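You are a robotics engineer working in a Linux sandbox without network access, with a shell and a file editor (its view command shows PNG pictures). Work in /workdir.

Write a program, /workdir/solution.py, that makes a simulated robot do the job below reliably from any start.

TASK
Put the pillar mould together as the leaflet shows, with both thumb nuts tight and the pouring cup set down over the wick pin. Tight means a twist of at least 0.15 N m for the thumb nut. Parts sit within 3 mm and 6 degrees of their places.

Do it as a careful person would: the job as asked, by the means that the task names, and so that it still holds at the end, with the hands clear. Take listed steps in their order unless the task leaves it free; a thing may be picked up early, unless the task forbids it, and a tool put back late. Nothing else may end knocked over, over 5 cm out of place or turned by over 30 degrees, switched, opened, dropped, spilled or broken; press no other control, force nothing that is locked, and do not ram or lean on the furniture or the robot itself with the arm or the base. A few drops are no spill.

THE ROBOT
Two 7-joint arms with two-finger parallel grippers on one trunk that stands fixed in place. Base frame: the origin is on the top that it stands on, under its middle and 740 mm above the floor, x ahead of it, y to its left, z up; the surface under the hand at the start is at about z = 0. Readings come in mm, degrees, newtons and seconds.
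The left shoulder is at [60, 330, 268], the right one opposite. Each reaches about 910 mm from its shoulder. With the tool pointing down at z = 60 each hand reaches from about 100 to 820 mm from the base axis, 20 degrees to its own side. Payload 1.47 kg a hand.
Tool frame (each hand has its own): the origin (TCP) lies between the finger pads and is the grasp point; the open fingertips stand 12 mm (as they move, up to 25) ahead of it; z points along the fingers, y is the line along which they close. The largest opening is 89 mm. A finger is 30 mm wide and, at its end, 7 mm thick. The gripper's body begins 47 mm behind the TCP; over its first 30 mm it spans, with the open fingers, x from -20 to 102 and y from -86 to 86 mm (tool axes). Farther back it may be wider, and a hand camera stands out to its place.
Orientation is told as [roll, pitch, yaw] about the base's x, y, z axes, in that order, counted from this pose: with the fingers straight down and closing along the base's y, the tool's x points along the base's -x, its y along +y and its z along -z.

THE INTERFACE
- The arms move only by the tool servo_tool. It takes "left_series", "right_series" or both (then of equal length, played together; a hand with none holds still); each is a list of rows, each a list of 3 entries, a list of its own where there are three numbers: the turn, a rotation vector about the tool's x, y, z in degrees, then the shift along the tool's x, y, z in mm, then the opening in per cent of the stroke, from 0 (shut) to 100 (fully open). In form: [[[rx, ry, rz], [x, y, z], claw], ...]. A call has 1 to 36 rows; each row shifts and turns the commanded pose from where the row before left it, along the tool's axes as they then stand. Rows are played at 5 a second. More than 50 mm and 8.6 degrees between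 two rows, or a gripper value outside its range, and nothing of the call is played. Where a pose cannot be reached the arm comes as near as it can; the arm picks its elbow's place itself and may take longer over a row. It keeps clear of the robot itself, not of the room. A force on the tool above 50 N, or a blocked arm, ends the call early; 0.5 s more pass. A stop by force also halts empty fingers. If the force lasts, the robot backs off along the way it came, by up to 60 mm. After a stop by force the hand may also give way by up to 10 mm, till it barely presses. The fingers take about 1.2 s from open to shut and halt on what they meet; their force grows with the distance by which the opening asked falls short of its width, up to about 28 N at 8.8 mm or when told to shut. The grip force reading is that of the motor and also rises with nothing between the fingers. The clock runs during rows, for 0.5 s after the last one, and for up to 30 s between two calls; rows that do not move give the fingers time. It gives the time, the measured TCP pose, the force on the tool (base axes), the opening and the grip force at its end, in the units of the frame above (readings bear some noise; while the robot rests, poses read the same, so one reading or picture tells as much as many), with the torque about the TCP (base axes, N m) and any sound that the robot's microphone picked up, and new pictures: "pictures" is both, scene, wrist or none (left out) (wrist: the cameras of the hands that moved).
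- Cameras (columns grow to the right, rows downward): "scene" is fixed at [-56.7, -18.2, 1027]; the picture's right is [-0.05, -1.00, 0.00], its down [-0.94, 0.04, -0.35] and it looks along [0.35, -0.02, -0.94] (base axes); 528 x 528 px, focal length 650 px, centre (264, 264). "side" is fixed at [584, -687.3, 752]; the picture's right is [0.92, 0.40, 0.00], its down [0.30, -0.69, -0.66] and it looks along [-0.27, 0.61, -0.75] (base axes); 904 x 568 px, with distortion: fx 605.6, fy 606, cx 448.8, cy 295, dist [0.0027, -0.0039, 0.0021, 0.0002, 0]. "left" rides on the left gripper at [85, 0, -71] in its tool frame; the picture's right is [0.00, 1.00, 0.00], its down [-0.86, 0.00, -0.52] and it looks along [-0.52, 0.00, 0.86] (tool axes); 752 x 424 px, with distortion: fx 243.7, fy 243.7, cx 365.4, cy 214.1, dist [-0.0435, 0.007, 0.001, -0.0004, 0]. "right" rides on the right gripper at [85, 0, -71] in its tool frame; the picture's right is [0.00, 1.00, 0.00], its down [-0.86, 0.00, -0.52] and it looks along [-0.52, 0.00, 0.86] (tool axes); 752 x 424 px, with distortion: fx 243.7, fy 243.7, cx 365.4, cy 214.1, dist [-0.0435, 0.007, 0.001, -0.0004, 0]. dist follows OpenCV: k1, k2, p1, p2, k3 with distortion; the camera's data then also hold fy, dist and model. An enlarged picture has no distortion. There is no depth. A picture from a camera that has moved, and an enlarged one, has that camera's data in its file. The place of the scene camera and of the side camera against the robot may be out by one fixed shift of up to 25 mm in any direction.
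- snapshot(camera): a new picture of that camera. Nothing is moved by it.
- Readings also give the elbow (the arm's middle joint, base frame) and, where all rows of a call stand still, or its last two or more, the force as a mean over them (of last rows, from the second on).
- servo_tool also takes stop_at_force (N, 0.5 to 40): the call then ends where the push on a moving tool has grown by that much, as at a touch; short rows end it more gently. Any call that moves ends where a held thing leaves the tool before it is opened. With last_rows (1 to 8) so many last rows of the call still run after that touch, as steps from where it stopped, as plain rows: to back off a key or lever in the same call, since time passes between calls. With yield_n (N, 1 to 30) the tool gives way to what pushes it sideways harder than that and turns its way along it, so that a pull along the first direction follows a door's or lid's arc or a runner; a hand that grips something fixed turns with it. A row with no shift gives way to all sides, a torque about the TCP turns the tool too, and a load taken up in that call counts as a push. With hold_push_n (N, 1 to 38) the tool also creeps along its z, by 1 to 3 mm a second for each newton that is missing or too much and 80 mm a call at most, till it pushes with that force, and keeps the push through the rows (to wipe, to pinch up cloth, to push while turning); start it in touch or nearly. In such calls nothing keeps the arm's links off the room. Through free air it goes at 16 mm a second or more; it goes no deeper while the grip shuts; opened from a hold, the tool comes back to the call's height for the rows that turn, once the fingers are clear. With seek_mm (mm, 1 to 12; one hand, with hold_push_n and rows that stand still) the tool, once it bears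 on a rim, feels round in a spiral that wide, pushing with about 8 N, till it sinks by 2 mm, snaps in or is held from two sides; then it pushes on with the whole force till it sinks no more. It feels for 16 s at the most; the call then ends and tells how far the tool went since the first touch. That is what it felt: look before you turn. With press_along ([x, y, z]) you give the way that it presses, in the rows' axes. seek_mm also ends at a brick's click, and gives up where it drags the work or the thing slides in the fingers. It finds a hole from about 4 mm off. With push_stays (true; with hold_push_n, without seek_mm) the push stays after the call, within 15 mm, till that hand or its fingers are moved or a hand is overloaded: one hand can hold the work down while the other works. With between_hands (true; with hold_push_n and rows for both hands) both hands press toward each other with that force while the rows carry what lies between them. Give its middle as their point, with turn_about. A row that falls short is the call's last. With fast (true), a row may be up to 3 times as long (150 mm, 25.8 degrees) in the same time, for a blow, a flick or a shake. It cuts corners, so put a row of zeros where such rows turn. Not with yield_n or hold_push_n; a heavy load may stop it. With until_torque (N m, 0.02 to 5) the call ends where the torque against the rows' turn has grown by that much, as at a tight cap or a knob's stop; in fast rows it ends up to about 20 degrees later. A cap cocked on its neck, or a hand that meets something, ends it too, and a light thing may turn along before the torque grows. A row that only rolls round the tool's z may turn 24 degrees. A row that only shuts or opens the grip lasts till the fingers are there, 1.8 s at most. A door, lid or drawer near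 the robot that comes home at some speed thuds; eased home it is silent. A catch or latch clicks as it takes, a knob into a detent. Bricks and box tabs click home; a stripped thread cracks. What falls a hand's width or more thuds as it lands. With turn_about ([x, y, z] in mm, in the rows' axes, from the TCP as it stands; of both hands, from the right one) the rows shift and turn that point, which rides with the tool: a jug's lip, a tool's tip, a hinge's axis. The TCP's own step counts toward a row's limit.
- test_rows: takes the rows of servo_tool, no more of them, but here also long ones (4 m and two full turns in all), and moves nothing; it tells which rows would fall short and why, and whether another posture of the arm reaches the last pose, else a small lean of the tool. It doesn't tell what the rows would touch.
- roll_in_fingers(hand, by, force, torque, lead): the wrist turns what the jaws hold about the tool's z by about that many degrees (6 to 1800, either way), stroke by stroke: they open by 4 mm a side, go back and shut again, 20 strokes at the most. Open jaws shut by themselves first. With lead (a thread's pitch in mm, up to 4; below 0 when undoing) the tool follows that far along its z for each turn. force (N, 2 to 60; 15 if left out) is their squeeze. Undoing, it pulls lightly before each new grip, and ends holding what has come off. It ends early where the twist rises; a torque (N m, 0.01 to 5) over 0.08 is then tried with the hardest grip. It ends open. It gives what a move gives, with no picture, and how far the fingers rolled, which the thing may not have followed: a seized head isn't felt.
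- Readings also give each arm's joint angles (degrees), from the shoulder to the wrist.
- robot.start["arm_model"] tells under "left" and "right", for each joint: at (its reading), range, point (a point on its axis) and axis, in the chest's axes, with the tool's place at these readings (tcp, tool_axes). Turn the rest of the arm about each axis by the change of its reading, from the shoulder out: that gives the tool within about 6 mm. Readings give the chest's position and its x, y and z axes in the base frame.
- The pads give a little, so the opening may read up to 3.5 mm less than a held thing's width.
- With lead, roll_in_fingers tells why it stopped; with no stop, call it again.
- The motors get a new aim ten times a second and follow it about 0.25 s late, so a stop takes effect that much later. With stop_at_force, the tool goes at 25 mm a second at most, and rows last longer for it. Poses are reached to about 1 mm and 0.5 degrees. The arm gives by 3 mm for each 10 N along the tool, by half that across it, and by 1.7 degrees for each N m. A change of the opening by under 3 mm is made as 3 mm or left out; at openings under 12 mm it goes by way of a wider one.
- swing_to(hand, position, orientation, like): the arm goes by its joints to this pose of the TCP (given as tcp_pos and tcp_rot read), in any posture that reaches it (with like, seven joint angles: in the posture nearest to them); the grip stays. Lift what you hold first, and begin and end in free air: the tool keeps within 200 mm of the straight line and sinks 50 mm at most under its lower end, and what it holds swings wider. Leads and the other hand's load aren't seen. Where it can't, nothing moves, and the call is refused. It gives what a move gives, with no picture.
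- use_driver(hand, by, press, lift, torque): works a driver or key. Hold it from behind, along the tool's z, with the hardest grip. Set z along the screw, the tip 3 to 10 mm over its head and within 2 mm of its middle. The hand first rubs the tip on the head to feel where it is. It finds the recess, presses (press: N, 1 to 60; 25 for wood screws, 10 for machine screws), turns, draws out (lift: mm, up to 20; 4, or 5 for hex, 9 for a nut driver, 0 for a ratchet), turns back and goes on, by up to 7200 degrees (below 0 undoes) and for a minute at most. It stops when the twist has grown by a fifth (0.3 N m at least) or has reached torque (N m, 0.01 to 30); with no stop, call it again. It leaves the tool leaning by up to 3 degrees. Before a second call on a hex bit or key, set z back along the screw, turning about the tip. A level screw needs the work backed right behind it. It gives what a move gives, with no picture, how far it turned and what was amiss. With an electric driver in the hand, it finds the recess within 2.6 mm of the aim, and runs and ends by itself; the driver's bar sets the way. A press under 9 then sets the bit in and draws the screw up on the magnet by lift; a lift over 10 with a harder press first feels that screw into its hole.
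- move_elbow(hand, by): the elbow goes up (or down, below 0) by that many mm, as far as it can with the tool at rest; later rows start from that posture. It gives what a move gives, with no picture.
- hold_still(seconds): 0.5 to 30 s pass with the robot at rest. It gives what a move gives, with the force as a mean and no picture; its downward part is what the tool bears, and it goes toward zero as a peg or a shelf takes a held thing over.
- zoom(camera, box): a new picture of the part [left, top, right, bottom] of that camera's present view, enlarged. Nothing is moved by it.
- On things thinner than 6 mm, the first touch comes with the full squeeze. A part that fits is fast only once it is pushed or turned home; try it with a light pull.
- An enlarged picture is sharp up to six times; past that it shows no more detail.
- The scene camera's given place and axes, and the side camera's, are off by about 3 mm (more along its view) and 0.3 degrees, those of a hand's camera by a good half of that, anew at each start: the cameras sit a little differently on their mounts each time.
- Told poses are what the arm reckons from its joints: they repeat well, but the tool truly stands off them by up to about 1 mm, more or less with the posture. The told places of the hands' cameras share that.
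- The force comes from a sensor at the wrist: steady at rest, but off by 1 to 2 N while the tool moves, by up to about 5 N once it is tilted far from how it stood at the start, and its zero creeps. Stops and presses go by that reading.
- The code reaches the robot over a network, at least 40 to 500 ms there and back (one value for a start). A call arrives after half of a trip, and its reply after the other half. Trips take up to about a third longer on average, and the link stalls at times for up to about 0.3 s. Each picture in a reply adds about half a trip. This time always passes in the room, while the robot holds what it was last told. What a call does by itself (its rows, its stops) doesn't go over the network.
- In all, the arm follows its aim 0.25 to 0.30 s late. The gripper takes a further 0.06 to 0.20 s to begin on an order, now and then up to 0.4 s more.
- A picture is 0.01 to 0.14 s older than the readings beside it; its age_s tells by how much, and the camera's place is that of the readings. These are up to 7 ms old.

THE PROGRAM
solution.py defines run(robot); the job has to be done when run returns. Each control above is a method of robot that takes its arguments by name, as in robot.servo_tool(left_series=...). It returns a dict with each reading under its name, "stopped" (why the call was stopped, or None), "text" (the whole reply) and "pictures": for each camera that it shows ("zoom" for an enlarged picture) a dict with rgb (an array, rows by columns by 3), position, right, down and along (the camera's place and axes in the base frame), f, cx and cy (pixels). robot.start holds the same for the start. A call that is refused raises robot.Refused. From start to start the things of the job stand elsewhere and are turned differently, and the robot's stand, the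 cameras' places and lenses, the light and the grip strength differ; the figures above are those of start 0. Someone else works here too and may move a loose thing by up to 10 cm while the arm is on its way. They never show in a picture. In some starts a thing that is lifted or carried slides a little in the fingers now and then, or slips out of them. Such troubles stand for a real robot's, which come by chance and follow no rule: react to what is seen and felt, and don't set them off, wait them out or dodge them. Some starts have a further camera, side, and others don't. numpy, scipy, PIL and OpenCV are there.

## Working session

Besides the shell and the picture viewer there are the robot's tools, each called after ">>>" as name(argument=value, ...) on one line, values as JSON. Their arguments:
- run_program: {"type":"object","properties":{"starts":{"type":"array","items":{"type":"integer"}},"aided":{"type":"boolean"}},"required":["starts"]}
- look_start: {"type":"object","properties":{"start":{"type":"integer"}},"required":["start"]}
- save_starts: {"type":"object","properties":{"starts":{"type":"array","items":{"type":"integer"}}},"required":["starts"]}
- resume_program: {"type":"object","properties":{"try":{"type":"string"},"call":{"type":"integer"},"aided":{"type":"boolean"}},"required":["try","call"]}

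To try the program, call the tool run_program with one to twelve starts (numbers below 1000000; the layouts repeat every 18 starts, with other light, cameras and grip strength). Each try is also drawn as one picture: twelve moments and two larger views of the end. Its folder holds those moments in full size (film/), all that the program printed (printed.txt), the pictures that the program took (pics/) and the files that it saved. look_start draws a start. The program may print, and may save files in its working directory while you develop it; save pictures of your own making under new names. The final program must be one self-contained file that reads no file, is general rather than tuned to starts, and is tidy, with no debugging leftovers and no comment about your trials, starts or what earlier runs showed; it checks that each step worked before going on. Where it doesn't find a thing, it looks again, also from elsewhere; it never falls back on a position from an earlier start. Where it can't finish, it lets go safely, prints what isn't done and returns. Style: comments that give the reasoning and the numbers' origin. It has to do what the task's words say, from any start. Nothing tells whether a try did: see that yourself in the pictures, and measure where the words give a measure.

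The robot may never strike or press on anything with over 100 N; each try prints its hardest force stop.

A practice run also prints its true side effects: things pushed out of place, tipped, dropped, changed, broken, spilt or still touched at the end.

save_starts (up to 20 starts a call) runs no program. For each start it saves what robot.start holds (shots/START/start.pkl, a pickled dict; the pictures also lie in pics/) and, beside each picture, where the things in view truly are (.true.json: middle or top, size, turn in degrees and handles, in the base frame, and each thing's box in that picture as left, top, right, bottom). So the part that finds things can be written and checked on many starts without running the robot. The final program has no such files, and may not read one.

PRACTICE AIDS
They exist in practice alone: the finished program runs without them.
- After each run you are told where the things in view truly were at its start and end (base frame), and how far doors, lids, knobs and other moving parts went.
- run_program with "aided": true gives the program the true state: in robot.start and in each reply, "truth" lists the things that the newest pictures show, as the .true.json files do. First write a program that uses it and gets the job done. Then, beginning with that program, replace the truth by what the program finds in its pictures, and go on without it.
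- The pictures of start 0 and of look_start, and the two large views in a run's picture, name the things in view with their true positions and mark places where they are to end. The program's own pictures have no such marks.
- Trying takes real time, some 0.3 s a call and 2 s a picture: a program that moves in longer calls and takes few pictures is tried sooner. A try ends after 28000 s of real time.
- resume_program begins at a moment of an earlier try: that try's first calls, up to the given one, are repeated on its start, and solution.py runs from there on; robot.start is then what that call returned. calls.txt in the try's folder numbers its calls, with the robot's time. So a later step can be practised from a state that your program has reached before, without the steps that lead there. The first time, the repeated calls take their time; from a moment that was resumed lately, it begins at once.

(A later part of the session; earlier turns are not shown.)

```bash
cd /workdir && cat src/10_head.py src/20_shapes.py
```

```text
"""Put the pillar mould together as its leaflet shows.

Order: wick pin, two mould halves, clamp collar, top plate, two thumb nuts, pouring cup.
Each part is found with the hand cameras by fitting its outline to enlarged pictures,
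picked up, measured again in the fingers, lowered into place under a force guard and
looked at once more. Lengths are in mm, angles in degrees, forces in N.
"""
import collections
import contextlib
import functools
import itertools
import math
import re

import cv2
import numpy as np
from scipy.spatial import cKDTree
from scipy.spatial.transform import Rotation


class Setback(Exception):
    """A step went wrong in a way that a new look and a new attempt may mend."""


class OutOfReach(Setback):
    """An arm cannot take a pose that it was thought to reach."""


class GiveUp(Exception):
    """The job cannot be finished."""


# ----------------------------------------------------------------------------------------
# Poses: 4 x 4 matrices
# ----------------------------------------------------------------------------------------

X, Y, Z = np.eye(3)


def shift(*offset):
    pose = np.eye(4)
    pose[:3, 3] = np.hstack(offset)
    return pose


def turn(axis, angle=1.0):
    """The rotation by the rotation vector axis * angle."""
    pose = np.eye(4)
    pose[:3, :3] = cv2.Rodrigues(np.multiply(axis, math.radians(angle)))[0]
    return pose


def inverse(pose):
    return np.linalg.inv(pose)


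def apply(pose, points):
    return np.asarray(points, float) @ pose[:3, :3].T + pose[:3, 3]


def place(pose):
    return pose[:3, 3].copy()


def rotation_vector(pose):
    return Rotation.from_matrix(pose[:3, :3]).as_rotvec(degrees=True)


def heading(direction):
    return math.degrees(math.atan2(direction[1], direction[0]))


def angle_between(a, b):
    return math.degrees(math.atan2(np.linalg.norm(np.cross(a, b)), np.dot(a, b)))


def unit(vectors):
    return vectors / (np.linalg.norm(vectors, axis=-1, keepdims=True) + 1e-12)


def wrap(angle):
    return (angle + 180) % 360 - 180


def at_height(pose, z):
    return shift(0, 0, z - pose[2, 3]) @ pose


def least_turn(a, b):
    """The smallest rotation that takes direction a to direction b."""
    return turn(unit(np.cross(a, b)), angle_between(a, b))


def from_axes(position, x, y, z):
    pose = shift(position)
    pose[:3, :3] = Rotation.from_matrix(np.column_stack([x, y, z])).as_matrix()
    return pose


def alike(a, b, distance, angle):
    """Whether two poses lie within that distance and angle of each other."""
    return (math.dist(place(a), place(b)) < distance
            and np.linalg.norm(rotation_vector(inverse(a) @ b)) < angle)


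def about(point, rotation):
    return shift(point) @ rotation @ shift(-np.asarray(point))


FINGERS_DOWN = np.diag([-1.0, 1.0, -1.0, 1.0])


def pointing_down(position, yaw):
    return shift(position) @ turn(Z, yaw) @ FINGERS_DOWN


# ----------------------------------------------------------------------------------------
# The kit. All sizes were measured in enlarged pictures. Each shape stands on z = 0 in its
# own frame, the way up that the leaflet shows, with its long side along x.
# ----------------------------------------------------------------------------------------

BOARD_TOP = 9.0      # the work board lies on the table, which is at z = 0
STUD_SPAN = 56.0     # from the middle of the mould base to each stud
BASE_TOP = 26.0      # this and the following heights count from the board
POCKET_FLOOR = 18.0
STUD_TIP = 121.0
PIN_LENGTH = 125.0
THREAD_PITCH = 1.0


def outline(points, closed=False, spacing=2.5):
    """Sample points and tangents along a chain of straight edges."""
    points = np.array(points, float)
    ends = np.roll(points, -1, axis=0) if closed else points[1:]
    rows = []
    for a, b in zip(points, ends):
        count = max(1, round(np.linalg.norm(b - a) / spacing))
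        share = (np.arange(count)[:, None] + 0.5) / count
        rows.append(np.hstack([a + share * (b - a), np.tile(unit(b - a), (count, 1))]))
    return np.vstack(rows)


def ring(radius, z, x=0.0):
    angle = np.linspace(0, 2 * np.pi, int(16 + 2.5 * radius), endpoint=False)
    cos, sin = np.cos(angle), np.sin(angle)
    return np.c_[x + radius * cos, radius * sin, np.full(len(angle), z), -sin, cos, 0 * sin]


def rectangle(half_x, half_y, z, radius=0.0):
    corners = [(sx * (half_x - radius) + radius * math.cos(a),
                sy * (half_y - radius) + radius * math.sin(a), z)
               for k, (sx, sy) in enumerate([(1, 1), (-1, 1), (-1, -1), (1, -1)])
               for a in np.radians(90 * k + np.linspace(0, 90, 5 if radius else 1))]
    return outline(corners, closed=True)


def in_slab(x, y, z, half_x, half_y, height, radius):
    corner = np.hypot(np.maximum(abs(x) - half_x + radius, 0),
                      np.maximum(abs(y) - half_y + radius, 0))
    return (corner < radius) & (z > 0) & (z < height)


class Shape:
    """A part's body (solid), the edges that show in a picture, and its colour.

    cones are the round walls (x, r0, z0, r1, z1), whose outline depends on the viewpoint.
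    rests are the tilts (rotation vectors) in which the part can lie on a flat top.
    """

    def __init__(self, name, low, high, solid, edges, cones=(), colour=None, rests=(),
                 is_round=False):
        self.name, self.solid, self.cones, self.colour = name, solid, cones, colour
        self.low, self.high = np.array(low, float), np.array(high, float)
        self.middle = (self.low + self.high) / 2
        self.radius = np.linalg.norm(self.high - self.middle)
        self.edges = np.vstack(edges)
        self.rests = [turn(tilt) for tilt in [(0, 0, 0), *rests]]
        self.is_round = is_round
        axes = [np.linspace(a + 0.2, b - 0.2, math.ceil((b - a) / 2) + 1)
                for a, b in zip(low, high)]
        grid = np.stack(np.meshgrid(*axes, indexing="ij"), -1).reshape(-1, 3)
        grid = grid[self.contains(grid)]
        buried = np.all([self.contains(grid + 2 * way) for way in (X, Y, Z, -X, -Y, -Z)], axis=0)
        self.skin = grid[~buried]

    def contains(self, points):
        inside = np.all((points > self.low) & (points < self.high), axis=-1)
        inside[inside] = self.solid(*points[inside].T)
        return inside

    def edges_from(self, eye):
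        """All edge samples, with the outlines of the round walls as seen from eye."""
        rows = [self.edges]
        for x, r0, z0, r1, z1 in self.cones:
            distance = math.hypot(eye[0] - x, eye[1])
            level_radius = r0 + (r1 - r0) * (eye[2] - z0) / (z1 - z0)
            if abs(level_radius) < distance:
                for side in (1, -1):
                    a = math.atan2(eye[1], eye[0] - x) + side * math.acos(level_radius / distance)
                    rows.append(outline([(x + r * math.cos(a), r * math.sin(a), z)
                                         for r, z in ((r0, z0), (r1, z1))]))
        return np.vstack(rows)


def base_shape():
    def solid(x, y, z):
        flare = np.clip(z - (BASE_TOP - 2), 0, None)
        pocket = (abs(x) < 28.6 + flare) & (abs(y) < 22.6 + flare) & (z > POCKET_FLOOR - 0.01)
        stud = np.hypot(abs(x) - STUD_SPAN, y) < np.where(z < 97.9, 5.4, 2.85)
        return in_slab(x, y, z, 80, 45, BASE_TOP - 0.4, 7) & ~pocket | stud

    edges = [rectangle(80, 45, BASE_TOP - 0.3, 7), rectangle(30.5, 24.5, BASE_TOP),
             rectangle(28.65, 22.65, BASE_TOP - 1.85), ring(3.6, POCKET_FLOOR)]
    cones = []
    for x in (STUD_SPAN, -STUD_SPAN):
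        edges += [ring(2.0, STUD_TIP, x), ring(4.7, 98, x)]
        cones += [(x, 5.45, 30, 5.45, 95), (x, 2.93, 99, 2.93, 118)]
    return Shape("mould base", (-80, -45, 0), (80, 45, STUD_TIP), solid, edges, cones)


def half_shape():
    """The frame's origin lies on the axis of the fluted cavity, which opens toward -y."""
    def flute(angle):
        return 14.7 + 1.4 * abs(np.sin(5 * angle))

    def solid(x, y, z):
        return (abs(x) < np.where(z < 40, 28, 25)) & (np.hypot(x, y) > flute(np.arctan2(y, x)))

    angle = np.linspace(0, np.pi, 31)
    cavity = np.c_[flute(angle) * np.cos(angle), flute(angle) * np.sin(angle)].tolist()
    edges = [outline([(*p, z) for p in cavity + [(-w, 0), (-w, 22), (w, 22), (w, 0)]], True)
             for z, w in ((0, 28), (80, 25))]
    for s in (1, -1):
        edges += [outline([(28 * s, y, 0), (28 * s, y, 40), (25 * s, y, 40), (25 * s, y, 80)])
                  for y in (0, 22)]
        edges += [outline([(w * s, 0, 40), (w * s, 22, 40)]) for w in (25, 28)]
        edges.append(outline([(14.7 * s, 0, 0), (14.7 * s, 0, 80)]))
    return Shape("mould half", (-28, 0, 0), (28, 22, 80), solid, edges, colour="pink",
                 rests=[90 * X, -90 * X, 90 * Y, -90 * Y, 180 * Y])


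def flat_shape(name, half_y, bore, in_window, window_edge, colour):
    """Collar and plate: 136 long and 8 thick; their openings have 1 mm chamfers."""
    def solid(x, y, z):
        flare = np.clip(abs(z - 4) - 3, 0, None)
        rim = np.clip(abs(z - 4) - 3.3, 0, None)
        return (in_slab(x, y, z, 68 - rim, half_y - rim, 8, 8) & ~in_window(x, y, flare + 0.05)
                & (np.hypot(abs(x) - STUD_SPAN, y) > bore + flare + 0.05))

    edges = [rectangle(68 - rim, half_y - rim, z, 8 - rim)
             for z, rim in ((0.7, 0), (7.3, 0), (8, 0.7))]
    for z in (1, 7):
        edges += [window_edge(z), ring(bore, z, STUD_SPAN), ring(bore, z, -STUD_SPAN)]
    return Shape(name, (-68, -half_y, 0), (68, half_y, 8), solid, edges, colour=colour)


def round_shape(name, outer, inner, rings, colour, rests):
    """A turned part, from the (radius, height) corners of its outer and inner profile."""
    def solid(x, y, z):
        r = np.hypot(x, y)
        return ((r < np.interp(z, *np.transpose(outer)[::-1]) - 0.05)
                & (r > np.interp(z, *np.transpose(inner)[::-1]) + 0.05))

    r, height = np.max(outer, axis=0)
    cones = [(0, *a, *b) for a, b in zip(outer, outer[1:]) if b[1] - a[1] > 3]
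    return Shape(name, (-r, -r, 0), (r, r, height), solid, [ring(*c) for c in rings], cones,
                 colour, rests, is_round=True)


BASE = base_shape()
HALF = half_shape()
COLLAR = flat_shape("clamp collar", 28, 6.0,
                    lambda x, y, more: (abs(x) < 25.55 + more) & (abs(y) < 22.6 + more),
                    lambda z: rectangle(25.55, 22.6, z), "blue")
PLATE = flat_shape("top plate", 23, 3.3, lambda x, y, more: np.hypot(x, y) < 14 + more,
                   lambda z: ring(14, z), None)
NUT = round_shape("thumb nut", [(7, 0), (7, 5), (12.45, 5.01), (12.45, 13.4), (11.85, 14)],
                  [(4, 0), (3.3, 0.7), (3.3, 13.3), (4, 14)],
                  [(7, 0), (12.45, 5.3), (12.45, 13.4), (11.85, 14),
                   (3.3, 0.7), (3.3, 13.3), (4, 14)],
                  "yellow", [45 * X, 90 * X, 135 * X, 180 * X])
CUP = round_shape("pouring cup", [(13.3, 0), (13.5, 7), (17, 7.01), (23, 15), (23, 31)],
                  [(2.3, 0), (2.3, 8), (10.4, 8.01), (20, 19), (20, 31)],
                  [(13.3, 0), (23, 15), (23, 31), (20, 31), (10.4, 8.1), (6.1, 8.1)],
                  "yellow", [55 * X, 90 * X, 180 * X])
PIN = round_shape("wick pin", [(1.4, 0), (2, 0.6), (2, PIN_LENGTH - 0.6), (1.4, PIN_LENGTH)],
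                  [(-1, 0), (-1, PIN_LENGTH)], [(1.4, 0), (1.4, PIN_LENGTH)], None, [90 * X])
STAND = Shape("pin stand", (-15, -15, 0), (15, 15, 24),
              lambda x, y, z: in_slab(x, y, z, 15, 15, 23.5, 3.5),
              [rectangle(15, 15, z, 3.5) for z in (0, 23.4)])
BAR = Shape("wooden bar", (-4, -18, 0), (4, 18, 8), lambda x, y, z: z < 8, [rectangle(4, 18, 8)])


class Part:
    """A shape at a pose in the robot's base frame."""

    def __init__(self, shape, pose):
        self.shape, self.pose = shape, pose
        self.examined = False  # whether it has been looked at from all round

    def turn_over(self):
        self.pose = self.pose @ about(self.shape.middle, turn(X, 180))

    def moved(self, motion):
        return Part(self.shape, motion @ self.pose)

    @property
    def middle(self):
        return apply(self.pose, self.shape.middle)

    @property
    def axis(self):
        return self.pose[:3, 2]

    @property
    def tilt(self):
        return angle_between(self.axis, Z)

    @property
    def skin(self):
        return apply(self.pose, self.shape.skin)

    @property
    def corners(self):
        return apply(self.pose, list(itertools.product(*zip(self.shape.low, self.shape.high))))


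def resting(shape, attitude, xy, support):
    """The shape in that attitude, its middle over xy, its lowest point at height support."""
    middle = apply(attitude, shape.middle)
    lowest = apply(attitude, shape.skin)[:, 2].min() - 0.2
    return Part(shape, shift(xy[0] - middle[0], xy[1] - middle[1], support - lowest) @ attitude)


# ----------------------------------------------------------------------------------------
# The gripper, as boxes in its tool frame, measured in pictures taken square-on
# ----------------------------------------------------------------------------------------

STROKE = 88.9
CAMERA = np.array([85.0, 0.0, -71.0])


def tip_reach(width):
    """How far the fingertips stand ahead of the TCP: they swing on links 55 mm long."""
    return math.sqrt(55 ** 2 - (width / 2 - 8) ** 2) - 30


def gripper_boxes(width):
    """Rows of (low corner, high corner); the first two are the pads."""
    tip, inner = tip_reach(width), width / 2
    finger = [(15, 0, 7, 0, 39), (8, 7, 14, 8, 39), (12, 2, 19, 39, 56), (6, 8, 32, 50, 62),
              (6, 8, 47, 58, 85)]  # half width in x; outward from the pad; back from the tip
    boxes = [[(-w, min(s * (inner + a), s * (inner + b)), tip - d),
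              (w, max(s * (inner + a), s * (inner + b)), tip - c)]
             for w, a, b, c, d in finger for s in (1, -1)]
    boxes += [[(-22, -50, -80), (28, 50, -47)],      # palm
              [(-38, -50, -250), (38, 50, -80)],     # body and flange
              [(-51, -18, -118), (-22, 18, -76)],    # box on the side away from the camera
              [(69, -14, -102), (103, 14, -64)],     # camera
              [(38, -7, -125), (75, 7, -88)]]        # its rod
    return np.array(boxes, float)
```

```bash
cd /workdir && cat src/30_vision.py
```

```text
# ----------------------------------------------------------------------------------------
# Vision
# ----------------------------------------------------------------------------------------

class Camera:
    """fix is the camera's true pose in the frame of its told pose; calibration finds it."""

    def __init__(self, name):
        self.name, self.fix = name, np.eye(4)


def told_pose(picture):
    return from_axes(*(picture[key] for key in ("position", "right", "down", "along")))


class View:
    """One picture with its camera; for a hand camera also the tool's pose and opening."""

    def __init__(self, picture, camera, tool=None, width=None, gain=None):
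        self.camera, self.told, self.tool, self.width = camera, told_pose(picture), tool, width
        self.focal = np.array([picture["f"], picture.get("fy", picture["f"])])
        self.centre = np.array([picture["cx"], picture["cy"]]) - 0.5  # array indices
        self.dist = np.array(picture.get("dist", np.zeros(5)), float)
        rgb = picture["rgb"].astype(np.float32)
        self.size = np.array(rgb.shape[1::-1])
        self.gain = grey_balance(rgb) if gain is None else gain
        self.rgb = rgb * self.gain
        self._layers = {}

    @property
    def pose(self):
        return self.told @ self.camera.fix

    @property
    def eye(self):
        return place(self.pose)

    def project(self, points):
        """Pixels of points; those behind the lens or far outside it land off the picture."""
        local = apply(inverse(self.pose), points)
        depth = np.maximum(local[..., 2], 1e-3)
        x, y = local[..., 0] / depth, local[..., 1] / depth
        k1, k2, p1, p2, k3 = self.dist
        r2 = np.minimum(x * x + y * y, 6.0)
        scale = 1 + r2 * (k1 + r2 * (k2 + r2 * k3))
        bent = np.stack([x * scale + 2 * p1 * x * y + p2 * (r2 + 2 * x * x),
                         y * scale + 2 * p2 * x * y + p1 * (r2 + 2 * y * y)], -1)
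        return np.where(r2[..., None] < 6.0, bent * self.focal + self.centre, -1e4)

    def rays(self, pixels):
        flat = (np.asarray(pixels, float).reshape(-1, 1, 2) - self.centre) / self.focal
        flat = cv2.undistortPoints(flat, np.eye(3), self.dist).reshape(-1, 2)
        return unit(np.c_[flat, np.ones(len(flat))]) @ self.pose[:3, :3].T

    def on_level(self, pixels, z):
        """Where the rays through the pixels meet the level plane at height z."""
        rays = self.rays(pixels)
        return self.eye + rays * ((z - self.eye[2]) / np.minimum(rays[:, 2], -1e-3))[:, None]

    def pixels_per_mm(self, point):
        return self.focal[0] / max(apply(inverse(self.pose), point)[2], 20.0)

    def in_frame(self, pixels, margin=3):
        return np.all((pixels >= margin) & (pixels < self.size - margin), axis=-1)

    def behind_gripper(self, points):
        """Which points this camera's own fingers or palm hide."""
        if self.tool is None:
            return np.zeros(len(points), bool)
        to_tool = inverse(self.tool)
        eye = apply(to_tool, self.eye)
        ways = apply(to_tool, points) - eye
        boxes = gripper_boxes(self.width)[:-3] + [[-1, -0.3, -1], [1, 0.3, 1]]
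        cuts = (boxes[:, :, None, :] - eye) / np.where(abs(ways) < 1e-9, 1e-9, ways)
        enter, leave = cuts.min(1).max(-1), cuts.max(1).min(-1)
        return np.any((enter < leave) & (enter < 1) & (leave > 0), axis=0)

    def layer(self, colour, blur):
        """The share (0..1) of a colour in each pixel; for None, the shades themselves."""
        if (colour, blur) not in self._layers:
            if colour is None:
                image = np.sqrt(self.rgb + 10)  # evens out edges in light and in shadow
            else:
                image = colour_share(cv2.GaussianBlur(self.rgb, (0, 0), 0.8), colour)
            self._layers[colour, blur] = cv2.GaussianBlur(image, (0, 0), blur)
        return self._layers[colour, blur]


def grey_balance(rgb):
    """Gains that take out the colour cast: board, table and walls are mostly grey."""
    pixels = rgb[::4, ::4].reshape(-1, 3)
    top, low = pixels.max(1), pixels.min(1)
    grey = pixels[(top > 45) & (top < 250) & (top - low < 0.25 * top)]
    if len(grey) < 200:
        return np.ones(3, np.float32)
    return 1 / np.median(grey / grey.mean(1, keepdims=True), axis=0)


def colour_share(rgb, colour):
    """Chroma over brightness, so that shadow hardly matters; 0.5 is the border.

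    The parts reach about twice the border's value. The pink wall, the blue-grey camera
    pole and the wooden stand (against yellow) stay at about half of it.
    """
    r, g, b = np.moveaxis(rgb / (rgb.sum(-1, keepdims=True) + 25), -1, 0)
    strength = {"pink": lambda: np.minimum(r - g, 2.2 * (b - g)) / 0.09,
                "blue": lambda: np.minimum(b - r, 2.5 * (g - r)) / 0.14,
                "yellow": lambda: np.minimum(g - b, r - b) / 0.14}[colour]()
    return np.clip(strength - 0.5, 0, 1).astype(np.float32)


def crosses(part, points, directions, steps):
    """Whether the lines from points along directions, tried at steps, enter the part."""
    to_part = inverse(part.pose)
    start, way = apply(to_part, points), directions @ to_part[:3, :3].T
    near = np.linalg.norm(np.cross(part.shape.middle - start, way), axis=1) < part.shape.radius
    hit = np.zeros(len(points), bool)
    tried = start[near, None] + steps[:, None] * way[near, None]
    hit[near] = part.shape.contains(tried).any(1)
    return hit


SIGHT_STEPS = np.r_[0.3, 0.6, 1, 1.5, 2.2, 3, 4, 5.5, np.arange(7, 200, 2.0)]


def visible_edges(part, view, others):
    """Edge samples of a part that the view shows: points and tangents, in the base frame."""
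    samples = part.shape.edges_from(apply(inverse(part.pose), view.eye))
    points, tangents = apply(part.pose, samples[:, :3]), samples[:, 3:] @ part.pose[:3, :3].T
    keep = view.in_frame(view.project(points)) & ~view.behind_gripper(points)
    for blocker in (part, *others):
        index = np.flatnonzero(keep)
        keep[index] = ~crosses(blocker, points[index], unit(view.eye - points[index]), SIGHT_STEPS)
    return points[keep], tangents[keep]


class Edges:
    """The visible edge samples of a part in a view, each with the picture's edges near it.

    With by_colour only the silhouette counts, and only where the part's colour ends the
    right way round: that finds the part from far off. Without, any change of shade does.
    """

    PEAKS = 4

    def __init__(self, part, view, others, reach, by_colour):
        self.view = view
        points, tangents = visible_edges(part, view, others)
        sight = unit(view.eye - points)
        across = unit(np.cross(tangents, sight))
        if by_colour:
            steps = np.r_[-SIGHT_STEPS[:50], 0, SIGHT_STEPS[:50]]
            inner, outer = (crosses(part, points + s * across, sight, steps) for s in (-0.7, 0.7))
            across *= np.where(inner, 1, -1)[:, None]
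            keep = inner != outer
            for other in others:
                if other.shape.colour == part.shape.colour:  # no border shows against it
                    keep &= ~crosses(other, points + 3 * across, -sight, SIGHT_STEPS)
            points, tangents, across = points[keep], tangents[keep], across[keep]
        self.local = apply(inverse(part.pose), points)
        pixels = view.project(points)
        along = unit(view.project(points + 0.1 * tangents) - pixels)
        self.normals = along[:, ::-1] * [1, -1]
        self.normals *= np.sign(((view.project(points + across) - pixels) * self.normals)
                                .sum(1, keepdims=True))
        self.scale = view.pixels_per_mm(part.middle)
        self.peaks = self.strength = np.zeros((len(points), self.PEAKS))
        if len(points):
            self._search(pixels, along, max(reach * self.scale, 3.0),
                         part.shape.colour if by_colour else None)

    def _search(self, pixels, along, reach, colour):
        step = max(0.5, reach / 24)
        offsets = step * np.arange(-round(reach / step) - 2, round(reach / step) + 3)
        image = self.view.layer(colour, max(0.7, round(step)))
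        profile = 0
        for slide in (-1.5, 0, 1.5):  # a mean along the edge quiets the grain
            at = (pixels + slide * along)[:, None] + offsets[:, None] * self.normals[:, None]
            profile = profile + cv2.remap(image, at.astype(np.float32), None, cv2.INTER_CUBIC,
                                          borderMode=cv2.BORDER_REPLICATE) / 3
        change = profile[:, :-2] - profile[:, 2:]
        # Scaled so that a clear edge gives about 1 and grain about 0.1.
        slope = np.maximum(change, 0) / 0.15 if colour else np.linalg.norm(change, axis=2) / 0.6
        before, here, after = slope[:, :-2], slope[:, 1:-1], slope[:, 2:]
        strength = here * ((here > before) & (here >= after) & (here > 0.2))
        exact = offsets[2:-2] + step * (before - after) / (2 * np.minimum(
            before - 2 * here + after, -1e-6))
        best = np.argsort(-strength, axis=1)[:, :self.PEAKS]
        self.strength = np.minimum(np.take_along_axis(strength, best, 1), 2.0)
        found = np.where(self.strength > 0, np.take_along_axis(exact, best, 1), 0)
        self.peaks = (pixels * self.normals).sum(1, keepdims=True) + found

    def levels(self, pose):
        """The samples' places along their normals, in pixels, with the part at pose."""
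        return (self.view.project(apply(pose, self.local)) * self.normals).sum(1)

    def match(self, levels, tolerance):
        """Each sample's distance to the edge that suits it best, and the trust in it."""
        sigma = max(tolerance * self.scale, 0.7)
        gaps = self.peaks - levels[:, None]
        trust = np.sqrt(self.strength) * np.exp(-0.5 * (gaps / sigma) ** 2)
        best = trust.argmax(1)[:, None]
        return (np.take_along_axis(gaps, best, 1)[:, 0],
                np.take_along_axis(trust, best, 1)[:, 0] / sigma ** 2)

    def hits(self, pose):
        near = abs(self.peaks - self.levels(pose)[:, None]) < max(0.35 * self.scale, 1.0)
        return np.any(near & (self.strength > 0), axis=1)


# How far a pose may stray from the first guess: three shifts (mm), three turns (degrees).
FREE = (10, 10, 10, 20, 20, 20)
RESTING = (10, 10, 1.5, 0.3, 0.3, 10)
LEVEL = (10, 10, 0.01, 0.01, 0.01, 10)
MOUNT_SPREAD = (2.5, 2.5, 3.5, 0.25, 0.25, 0.25)  # the stated error of a hand camera's pose


def nudge(step):
    return shift(step[:3]) @ turn(step[3:])


def fit(part, views, spread, reach, others=(), frame=None, calibrate=None):
    """Move the part until its edges lie on those of the pictures.

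    It moves in the axes of frame (by default the base's, about the part's middle), held
    back by spread. reach is how far off the guess may be. calibrate names a camera whose
    mounting error is found along with it. Returns the part and the share of its visible
    edges that the pictures bear out.
    """
    frame = shift(part.middle) if frame is None else frame
    start, first_fix = inverse(frame) @ part.pose, calibrate and calibrate.fix
    prior = 1 / np.square(np.r_[spread, MOUNT_SPREAD if calibrate else []])
    state = np.zeros(len(prior))

    def pose_for(values):
        if calibrate:
            calibrate.fix = first_fix @ nudge(values[6:])
        return frame @ nudge(values[:6]) @ start

    coarse = [reach / 2 ** k for k in range(6) if reach / 2 ** k > 1.1]
    stages = [(stage, bool(part.shape.colour)) for stage in coarse]
    stages += [(stage, False) for stage in (1.8, 1.0, 0.7) if stage <= reach]
    for stage, by_colour in stages:
        moved = Part(part.shape, pose_for(state))
        found = [Edges(moved, view, others, stage, by_colour) for view in views]
        found = [edges for edges in found if len(edges.local)]
        if not found:
            return Part(part.shape, pose_for(0 * state)), 0.0

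        def levels(values):
            pose = pose_for(values)
            return np.concatenate([edges.levels(pose) for edges in found])

        jacobian = np.column_stack([(levels(state + 0.01 * e) - levels(state - 0.01 * e)) / 0.02
                                    for e in np.eye(len(state))])
        for tolerance in stage * np.geomspace(0.6, 0.2, 6):
            pose = pose_for(state)
            gaps, trust = np.hstack([edges.match(edges.levels(pose), tolerance) for edges in found])
            weighted = jacobian.T * trust * 0.25  # neighbouring samples share their errors
            state = state + np.linalg.solve(weighted @ jacobian + np.diag(prior),
                                            weighted @ gaps - prior * state)
    pose = pose_for(state)
    hits = np.concatenate([edges.hits(pose) for edges in found])
    return Part(part.shape, pose), hits.sum() / max(len(hits), 25)


def levelled(part):
    """The part turned by the least angle that lays it squarely on a level top."""
    up = part.pose[2, :3]
    if part.shape.is_round and abs(up[2]) < 0.7:
        square = up * (1, 1, 0)
    else:
        square = up * (abs(up) == abs(up).max())
    return part.moved(about(part.middle, least_turn(part.pose[:3, :3] @ square, Z)))


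def refit(part, views, reach, others=()):
    """Fit a part that most likely rests squarely, but may lean on something."""
    if part.shape is PIN and part.tilt < 10:  # it stands in a hole, and can only lean
        return fit(part, views, (1.5, 1.5, 0.3, 1.2, 1.2, 0.1), min(reach, 4), others,
                   frame=shift(place(part.pose)))
    rested, share = levelled(part), 0.0
    if alike(rested.pose, part.pose, math.inf, 20):
        rested, share = fit(rested, views, RESTING, reach, others)
    if share > 0.85:
        return rested, share
    tilted, tilted_share = fit(part, views, FREE, reach, others)
    return (tilted, tilted_share) if tilted_share > share + 0.08 else (rested, share)


def new_colour(view, colour, known):
    """The pixels of a colour that no known part accounts for."""
    mask = (view.layer(colour, 0.7) > 0.5).astype(np.uint8)
    mask = cv2.morphologyEx(mask, cv2.MORPH_CLOSE, np.ones((3, 3), np.uint8))
    for part in known:
        wooden = part.shape in (STAND, BAR)  # wood may pass for yellow
        if part.shape.colour == colour or wooden and colour == "yellow":
            mask[cv2.dilate(silhouette(part, view, 1), np.ones((7, 7), np.uint8)) > 0] = 0
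    return mask


def blobs(view, colour, z, known):
    """Patches of a colour that are no known part: their middles at height z and sizes in mm^2."""
    _, _, stats, centres = cv2.connectedComponentsWithStats(new_colour(view, colour, known))
    result = []
    for area, centre in zip(stats[1:, cv2.CC_STAT_AREA], centres[1:]):
        if area >= 20:
            point = view.on_level(centre, z)[0]
            slant = unit(point - view.eye) @ view.pose[:3, 2]
            if not view.behind_gripper(point[None])[0]:
                result.append((point, area * slant / view.pixels_per_mm(point) ** 2))
    return result


def silhouette(part, view, shrink):
    """The part's outline filled in, in a picture that is shrink times smaller."""
    gap = 2 * round(1.2 * view.pixels_per_mm(part.middle) / shrink) + 1  # between skin points
    pixels = np.round((view.project(part.skin) + 0.5) / shrink - 0.5).astype(int)
    size = np.round(view.size / shrink).astype(int)
    pixels = pixels[np.all((pixels >= 0) & (pixels < size), axis=1)]
    mask = np.zeros(size[::-1], np.uint8)
    mask[pixels[:, 1], pixels[:, 0]] = 1
    return cv2.morphologyEx(mask, cv2.MORPH_CLOSE, np.ones((max(gap, 3),) * 2, np.uint8))


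def colour_match(part, view, search):
    """How well the part's silhouette covers a patch of its colour and ends where that ends.

    Returns the best match (1 is perfect) within search mm, and the part slid there.
    """
    shrink = max(1.0, round(2.0 * view.pixels_per_mm(part.middle) * 2) / 2)
    body = silhouette(part, view, shrink)
    if body.sum() < 10:
        return 0.0, part
    fringe = cv2.dilate(body, np.ones((5, 5), np.uint8))
    x, y, w, h = cv2.boundingRect(fringe)
    fringe = fringe - body
    template = (body / body.sum() - 0.7 * fringe / max(fringe.sum(), 1))[y:y + h, x:x + w]
    pad = round(search * view.pixels_per_mm(part.middle) / shrink)
    share = cv2.resize(view.layer(part.shape.colour, 0.7), body.shape[::-1],
                       interpolation=cv2.INTER_AREA)
    window = np.pad(share, pad)[y:y + h + 2 * pad, x:x + w + 2 * pad]
    scores = cv2.matchTemplate(window, template.astype(np.float32), cv2.TM_CCORR)
    _, best, _, spot = cv2.minMaxLoc(scores)
    middle = part.middle
    moved = view.on_level(view.project(middle) + shrink * (np.array(spot) - pad), middle[2])[0]
    return best, part.moved(shift(moved - middle))


def pose_by_colour(shape, views, xy, support, others=()):
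    """Find how a coloured part lies near xy, trying each way in which it can rest.

    support(xy) is the height of the top there. Returns the part and a score up to 1,
    which favours the upright pose a little, as the likeliest.
    """
    guesses = []
    for index, rest in enumerate(shape.rests):
        spins = shape.is_round and abs(rest[2, 2]) > 0.99
        ranked = []
        for yaw in [0] if spins else range(0, 360, 15):
            part = resting(shape, turn(Z, yaw) @ rest, xy, support(xy))
            _, part = colour_match(part, views[0], 45)
            _, part = colour_match(part, views[0], 8)
            ranked.append((np.mean([colour_match(part, view, 8)[0] for view in views]), part))
        ranked.sort(key=lambda guess: -guess[0])
        # A half turned end for end looks much the same, so keep the runner-up as well.
        unlike = [guess for guess in ranked
                  if not alike(guess[1].pose, ranked[0][1].pose, math.inf, 100)]
        guesses += ranked[:1] + unlike[:1]
    guesses.sort(key=lambda guess: -guess[0])
    results = []
    for match, part in guesses[:6]:
        if match > guesses[0][0] - 0.2:
            part, share = refit(part, views, 8, others)
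            match = np.mean([colour_match(part, view, 0)[0] for view in views])
            results.append((part, (share + match) / 2 + 0.03 * (part.tilt < 5)))
    return max(results, key=lambda result: result[1])


def poses_by_edges(part, view, area, count=3, grid=2.0):
    """Likely places within area (x0, y0, x1, y1) for a part that rests as it does over the origin.

    The picture is mapped onto the level at which the part has most edges, and these are
    slid and turned over it. Edge directions are doubled, so light and dark may swap.
    """
    samples = part.shape.edges_from(apply(inverse(part.pose), (0, 0, 1e4)))
    points, tangents = apply(part.pose, samples[:, :3]), samples[:, 3:] @ part.pose[:3, :3].T
    top = max(points[:, 2], key=lambda z: (abs(points[:, 2] - z) < 0.5).sum() + z / 99)
    on_top = abs(points[:, 2] - top) < 0.5
    points, tangents = points[on_top] @ (1, 1j, 0), tangents[on_top] @ (1, 1j, 0)
    plane = np.stack(np.meshgrid(np.arange(area[0], area[2], grid),
                                 np.arange(area[1], area[3], grid), top), -1)[:, :, 0]
    pixels = view.project(plane)
    image = cv2.remap(view.layer(None, 0.7).mean(2), pixels.astype(np.float32), None,
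                      cv2.INTER_LINEAR, borderMode=cv2.BORDER_REPLICATE)
    slope = (cv2.Sobel(image, -1, 1, 0) + 1j * cv2.Sobel(image, -1, 0, 1)) / 8
    field = slope ** 2 / (abs(slope) ** 2 + 0.15 ** 2) * view.in_frame(pixels)
    half = math.ceil(part.shape.radius / grid)
    found = []
    for yaw in range(0, 180, 2):
        spin = np.exp(1j * math.radians(yaw))
        cells = np.round(points * spin / grid) + half * (1 + 1j)
        template = np.zeros((2 * half + 1, 2 * half + 1), complex)
        np.add.at(template, (cells.imag.astype(int), cells.real.astype(int)),
                  -(tangents * spin) ** 2 / len(cells))
        scores = sum(cv2.filter2D(take(field).astype(np.float32), -1,
                                  take(template).astype(np.float32),
                                  borderType=cv2.BORDER_CONSTANT) for take in (np.real, np.imag))
        _, score, _, (column, row) = cv2.minMaxLoc(scores)
        found.append((score, part.moved(shift(plane[row, column, :2], 0) @ turn(Z, yaw))))
    result = []
    for score, guess in sorted(found, key=lambda item: -item[0]):
        if all(math.dist(guess.middle, other.middle) > 15 for _, other in result):
            result.append((score, guess))
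    return result[:count]


def straight_edges(view, known, scale):
    """The straight edges of a picture that no known part accounts for, as pairs of pixels."""
    claimed = np.zeros(view.size[::-1], np.uint8)
    for part in known:
        points, tangents = visible_edges(part, view, [p for p in known if p is not part])
        strokes = view.project(np.stack([points - 1.5 * tangents, points + 1.5 * tangents], 1))
        cv2.polylines(claimed, strokes.round().astype(np.int32), False, 1, round(2.5 * scale))
    shades = np.clip(30 * view.layer(None, 0.7).mean(2) - 150, 0, 255).astype(np.uint8)
    lines = cv2.createLineSegmentDetector().detect(shades)[0]
    lines = np.zeros((0, 2, 2)) if lines is None else lines.reshape(-1, 2, 2)
    along = np.linspace(lines[:, 0], lines[:, 1], 9, axis=1).clip(0, view.size - 1).astype(int)
    return lines[claimed[along[..., 1], along[..., 0]].mean(1) < 0.7]


class Signs:
    """What several views show of a part that is not known yet: its colour, or else new edges."""

    FAR, HIDDEN = 6.0, 3.0  # mm: the most that a miss counts, and where a known part is in view

    def __init__(self, colour, views, known, centre):
        self.views, self.lines, self.distances = views, [], []
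        for view in views:
            scale = view.pixels_per_mm(centre)
            shown = np.zeros(view.size[::-1], np.uint8)
            if colour:
                shown[:] = new_colour(view, colour, known)
            else:
                self.lines.append(straight_edges(view, known, scale))
                cv2.polylines(shown, self.lines[-1].round().astype(np.int32), False, 1)
            limit = np.pad(np.full(shown[1:-1, 1:-1].shape, self.FAR), 1,
                           constant_values=self.HIDDEN)
            for part in known:
                limit[silhouette(part, view, 1) > 0] = self.HIDDEN
            self.distances.append(np.minimum(
                cv2.distanceTransform(1 - shown, cv2.DIST_L2, 3) / scale, limit))

    def miss(self, points):
        """How far points are from any sign, on average over the views."""
        total = 0
        for view, distance in zip(self.views, self.distances):
            pixels = view.project(points).clip(0, view.size - 1).round().astype(int)
            total = total + distance[pixels[..., 1], pixels[..., 0]]
        return total / len(self.views)

    def lines_in_space(self, centre):
        """The ends of the long edges: each end is tried at all heights along its line of sight."""
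        found = []
        for view, lines in zip(self.views, self.lines):
            lengths = np.linalg.norm(lines[:, 0] - lines[:, 1], axis=1) / view.pixels_per_mm(centre)
            for line in lines[np.argsort(-lengths)][:min(25, (lengths > 15).sum())]:
                ends = np.array([view.on_level(line, z) for z in np.arange(0, 160, 2.5)])
                starts, stops = np.broadcast_arrays(ends[:, None, 0], ends[None, :, 1])
                tried = np.linspace(starts, stops, 8, axis=2).reshape(-1, 8, 3)
                miss = self.miss(tried).mean(1) + abs(tried[:, 0, 2] - tried[:, -1, 2]) / 200
                found.append((miss.min(), tried[miss.argmin(), [0, -1]]))
        return np.reshape([ends for miss, ends in found if miss < 1.8], (-1, 2, 3))


def search(shape, views, known, centre, radius):
    """Likely poses of a part that may lie any way at all within radius of centre.

    Random poses are hung on points that have the part's colour in all views, or laid along
    new straight edges. The best of them are then shaken, less and less, toward the signs.
    """
    random, count = np.random.default_rng(0), 20000
    signs = Signs(shape.colour, views, known, centre)
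    samples = shape.edges[:, :3] if shape is PLATE else shape.skin
    if shape.colour:
        points = random.uniform((-radius, -radius, 0), (radius, radius, 150), (400000, 3))
        points[:, :2] += centre[:2]
        anchors = random.choice(points[np.argsort(signs.miss(points))[:100]], count)
        ways, hooks = random.normal(size=(count, 3)), samples
    else:
        lines = signs.lines_in_space(centre)
        if not len(lines):
            return []
        lines = random.choice(lines, count)
        anchors, ways = lines.mean(1), lines[:, 1] - lines[:, 0]
        hooks = samples if shape is PIN else samples[abs(shape.edges[:, 3]) > 0.999]
    across = unit(np.cross(ways, random.normal(size=(count, 3))))
    turns = np.stack([unit(ways), across, np.cross(unit(ways), across)], 2)
    turns = np.roll(turns, -1 * (shape is PIN), axis=2)  # the pin's length is along its z
    middles = anchors + np.einsum("nij,nj->ni", turns, shape.middle - random.choice(hooks, count))
    samples = random.choice(samples, 70) - shape.middle

    def misfit(middles, turns):
        return signs.miss(middles[..., None, :] + samples @ turns.swapaxes(-1, -2)).mean(-1)

    best = np.argsort(misfit(middles, turns))[:200]
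    for size in np.geomspace(6, 0.6, 14):
        steps = size * random.normal(size=(2, 12, 200, 3))
        steps[:, 0] = 0
        shaken = Rotation.from_rotvec(steps[1].reshape(-1, 3) / shape.radius).as_matrix()
        middles, turns = middles[best] + steps[0], shaken.reshape(12, -1, 3, 3) @ turns[best]
        misfits = misfit(middles, turns)
        best = (misfits.argmin(0), np.arange(200))
    guesses = []
    for index in np.argsort(misfits[best]):
        guess = Part(shape, from_axes(middles[best][index], *turns[best][index].T)
                     @ shift(-shape.middle))
        # Poses that the part's symmetry makes the same count once.
        if all(cKDTree(other.skin).query(guess.skin[::7])[0].mean() > 2 for other in guesses):
            guesses.append(guess)
        if len(guesses) == 8:
            break
    return guesses


def enlarge(robot, view, points, margin):
    """Have the camera of a view enlarge the points, with margin mm around them."""
    points = np.reshape(points, (-1, 3))
    pixels = np.clip(view.project(points), 0, view.size)
    low, high = pixels.min(0), pixels.max(0)
    size = high - low + 2 * margin * view.pixels_per_mm(points.mean(0))
    size = view.size * np.clip((size / view.size).max(), 1 / 6, 1)  # sharp up to six times
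    corner = np.clip((low + high - size) / 2, 0, view.size - size)
    box = [int(value) for value in (*corner, *(corner + size))]
    return robot.zoom(camera=view.camera.name, box=box)["pictures"]["zoom"]
```

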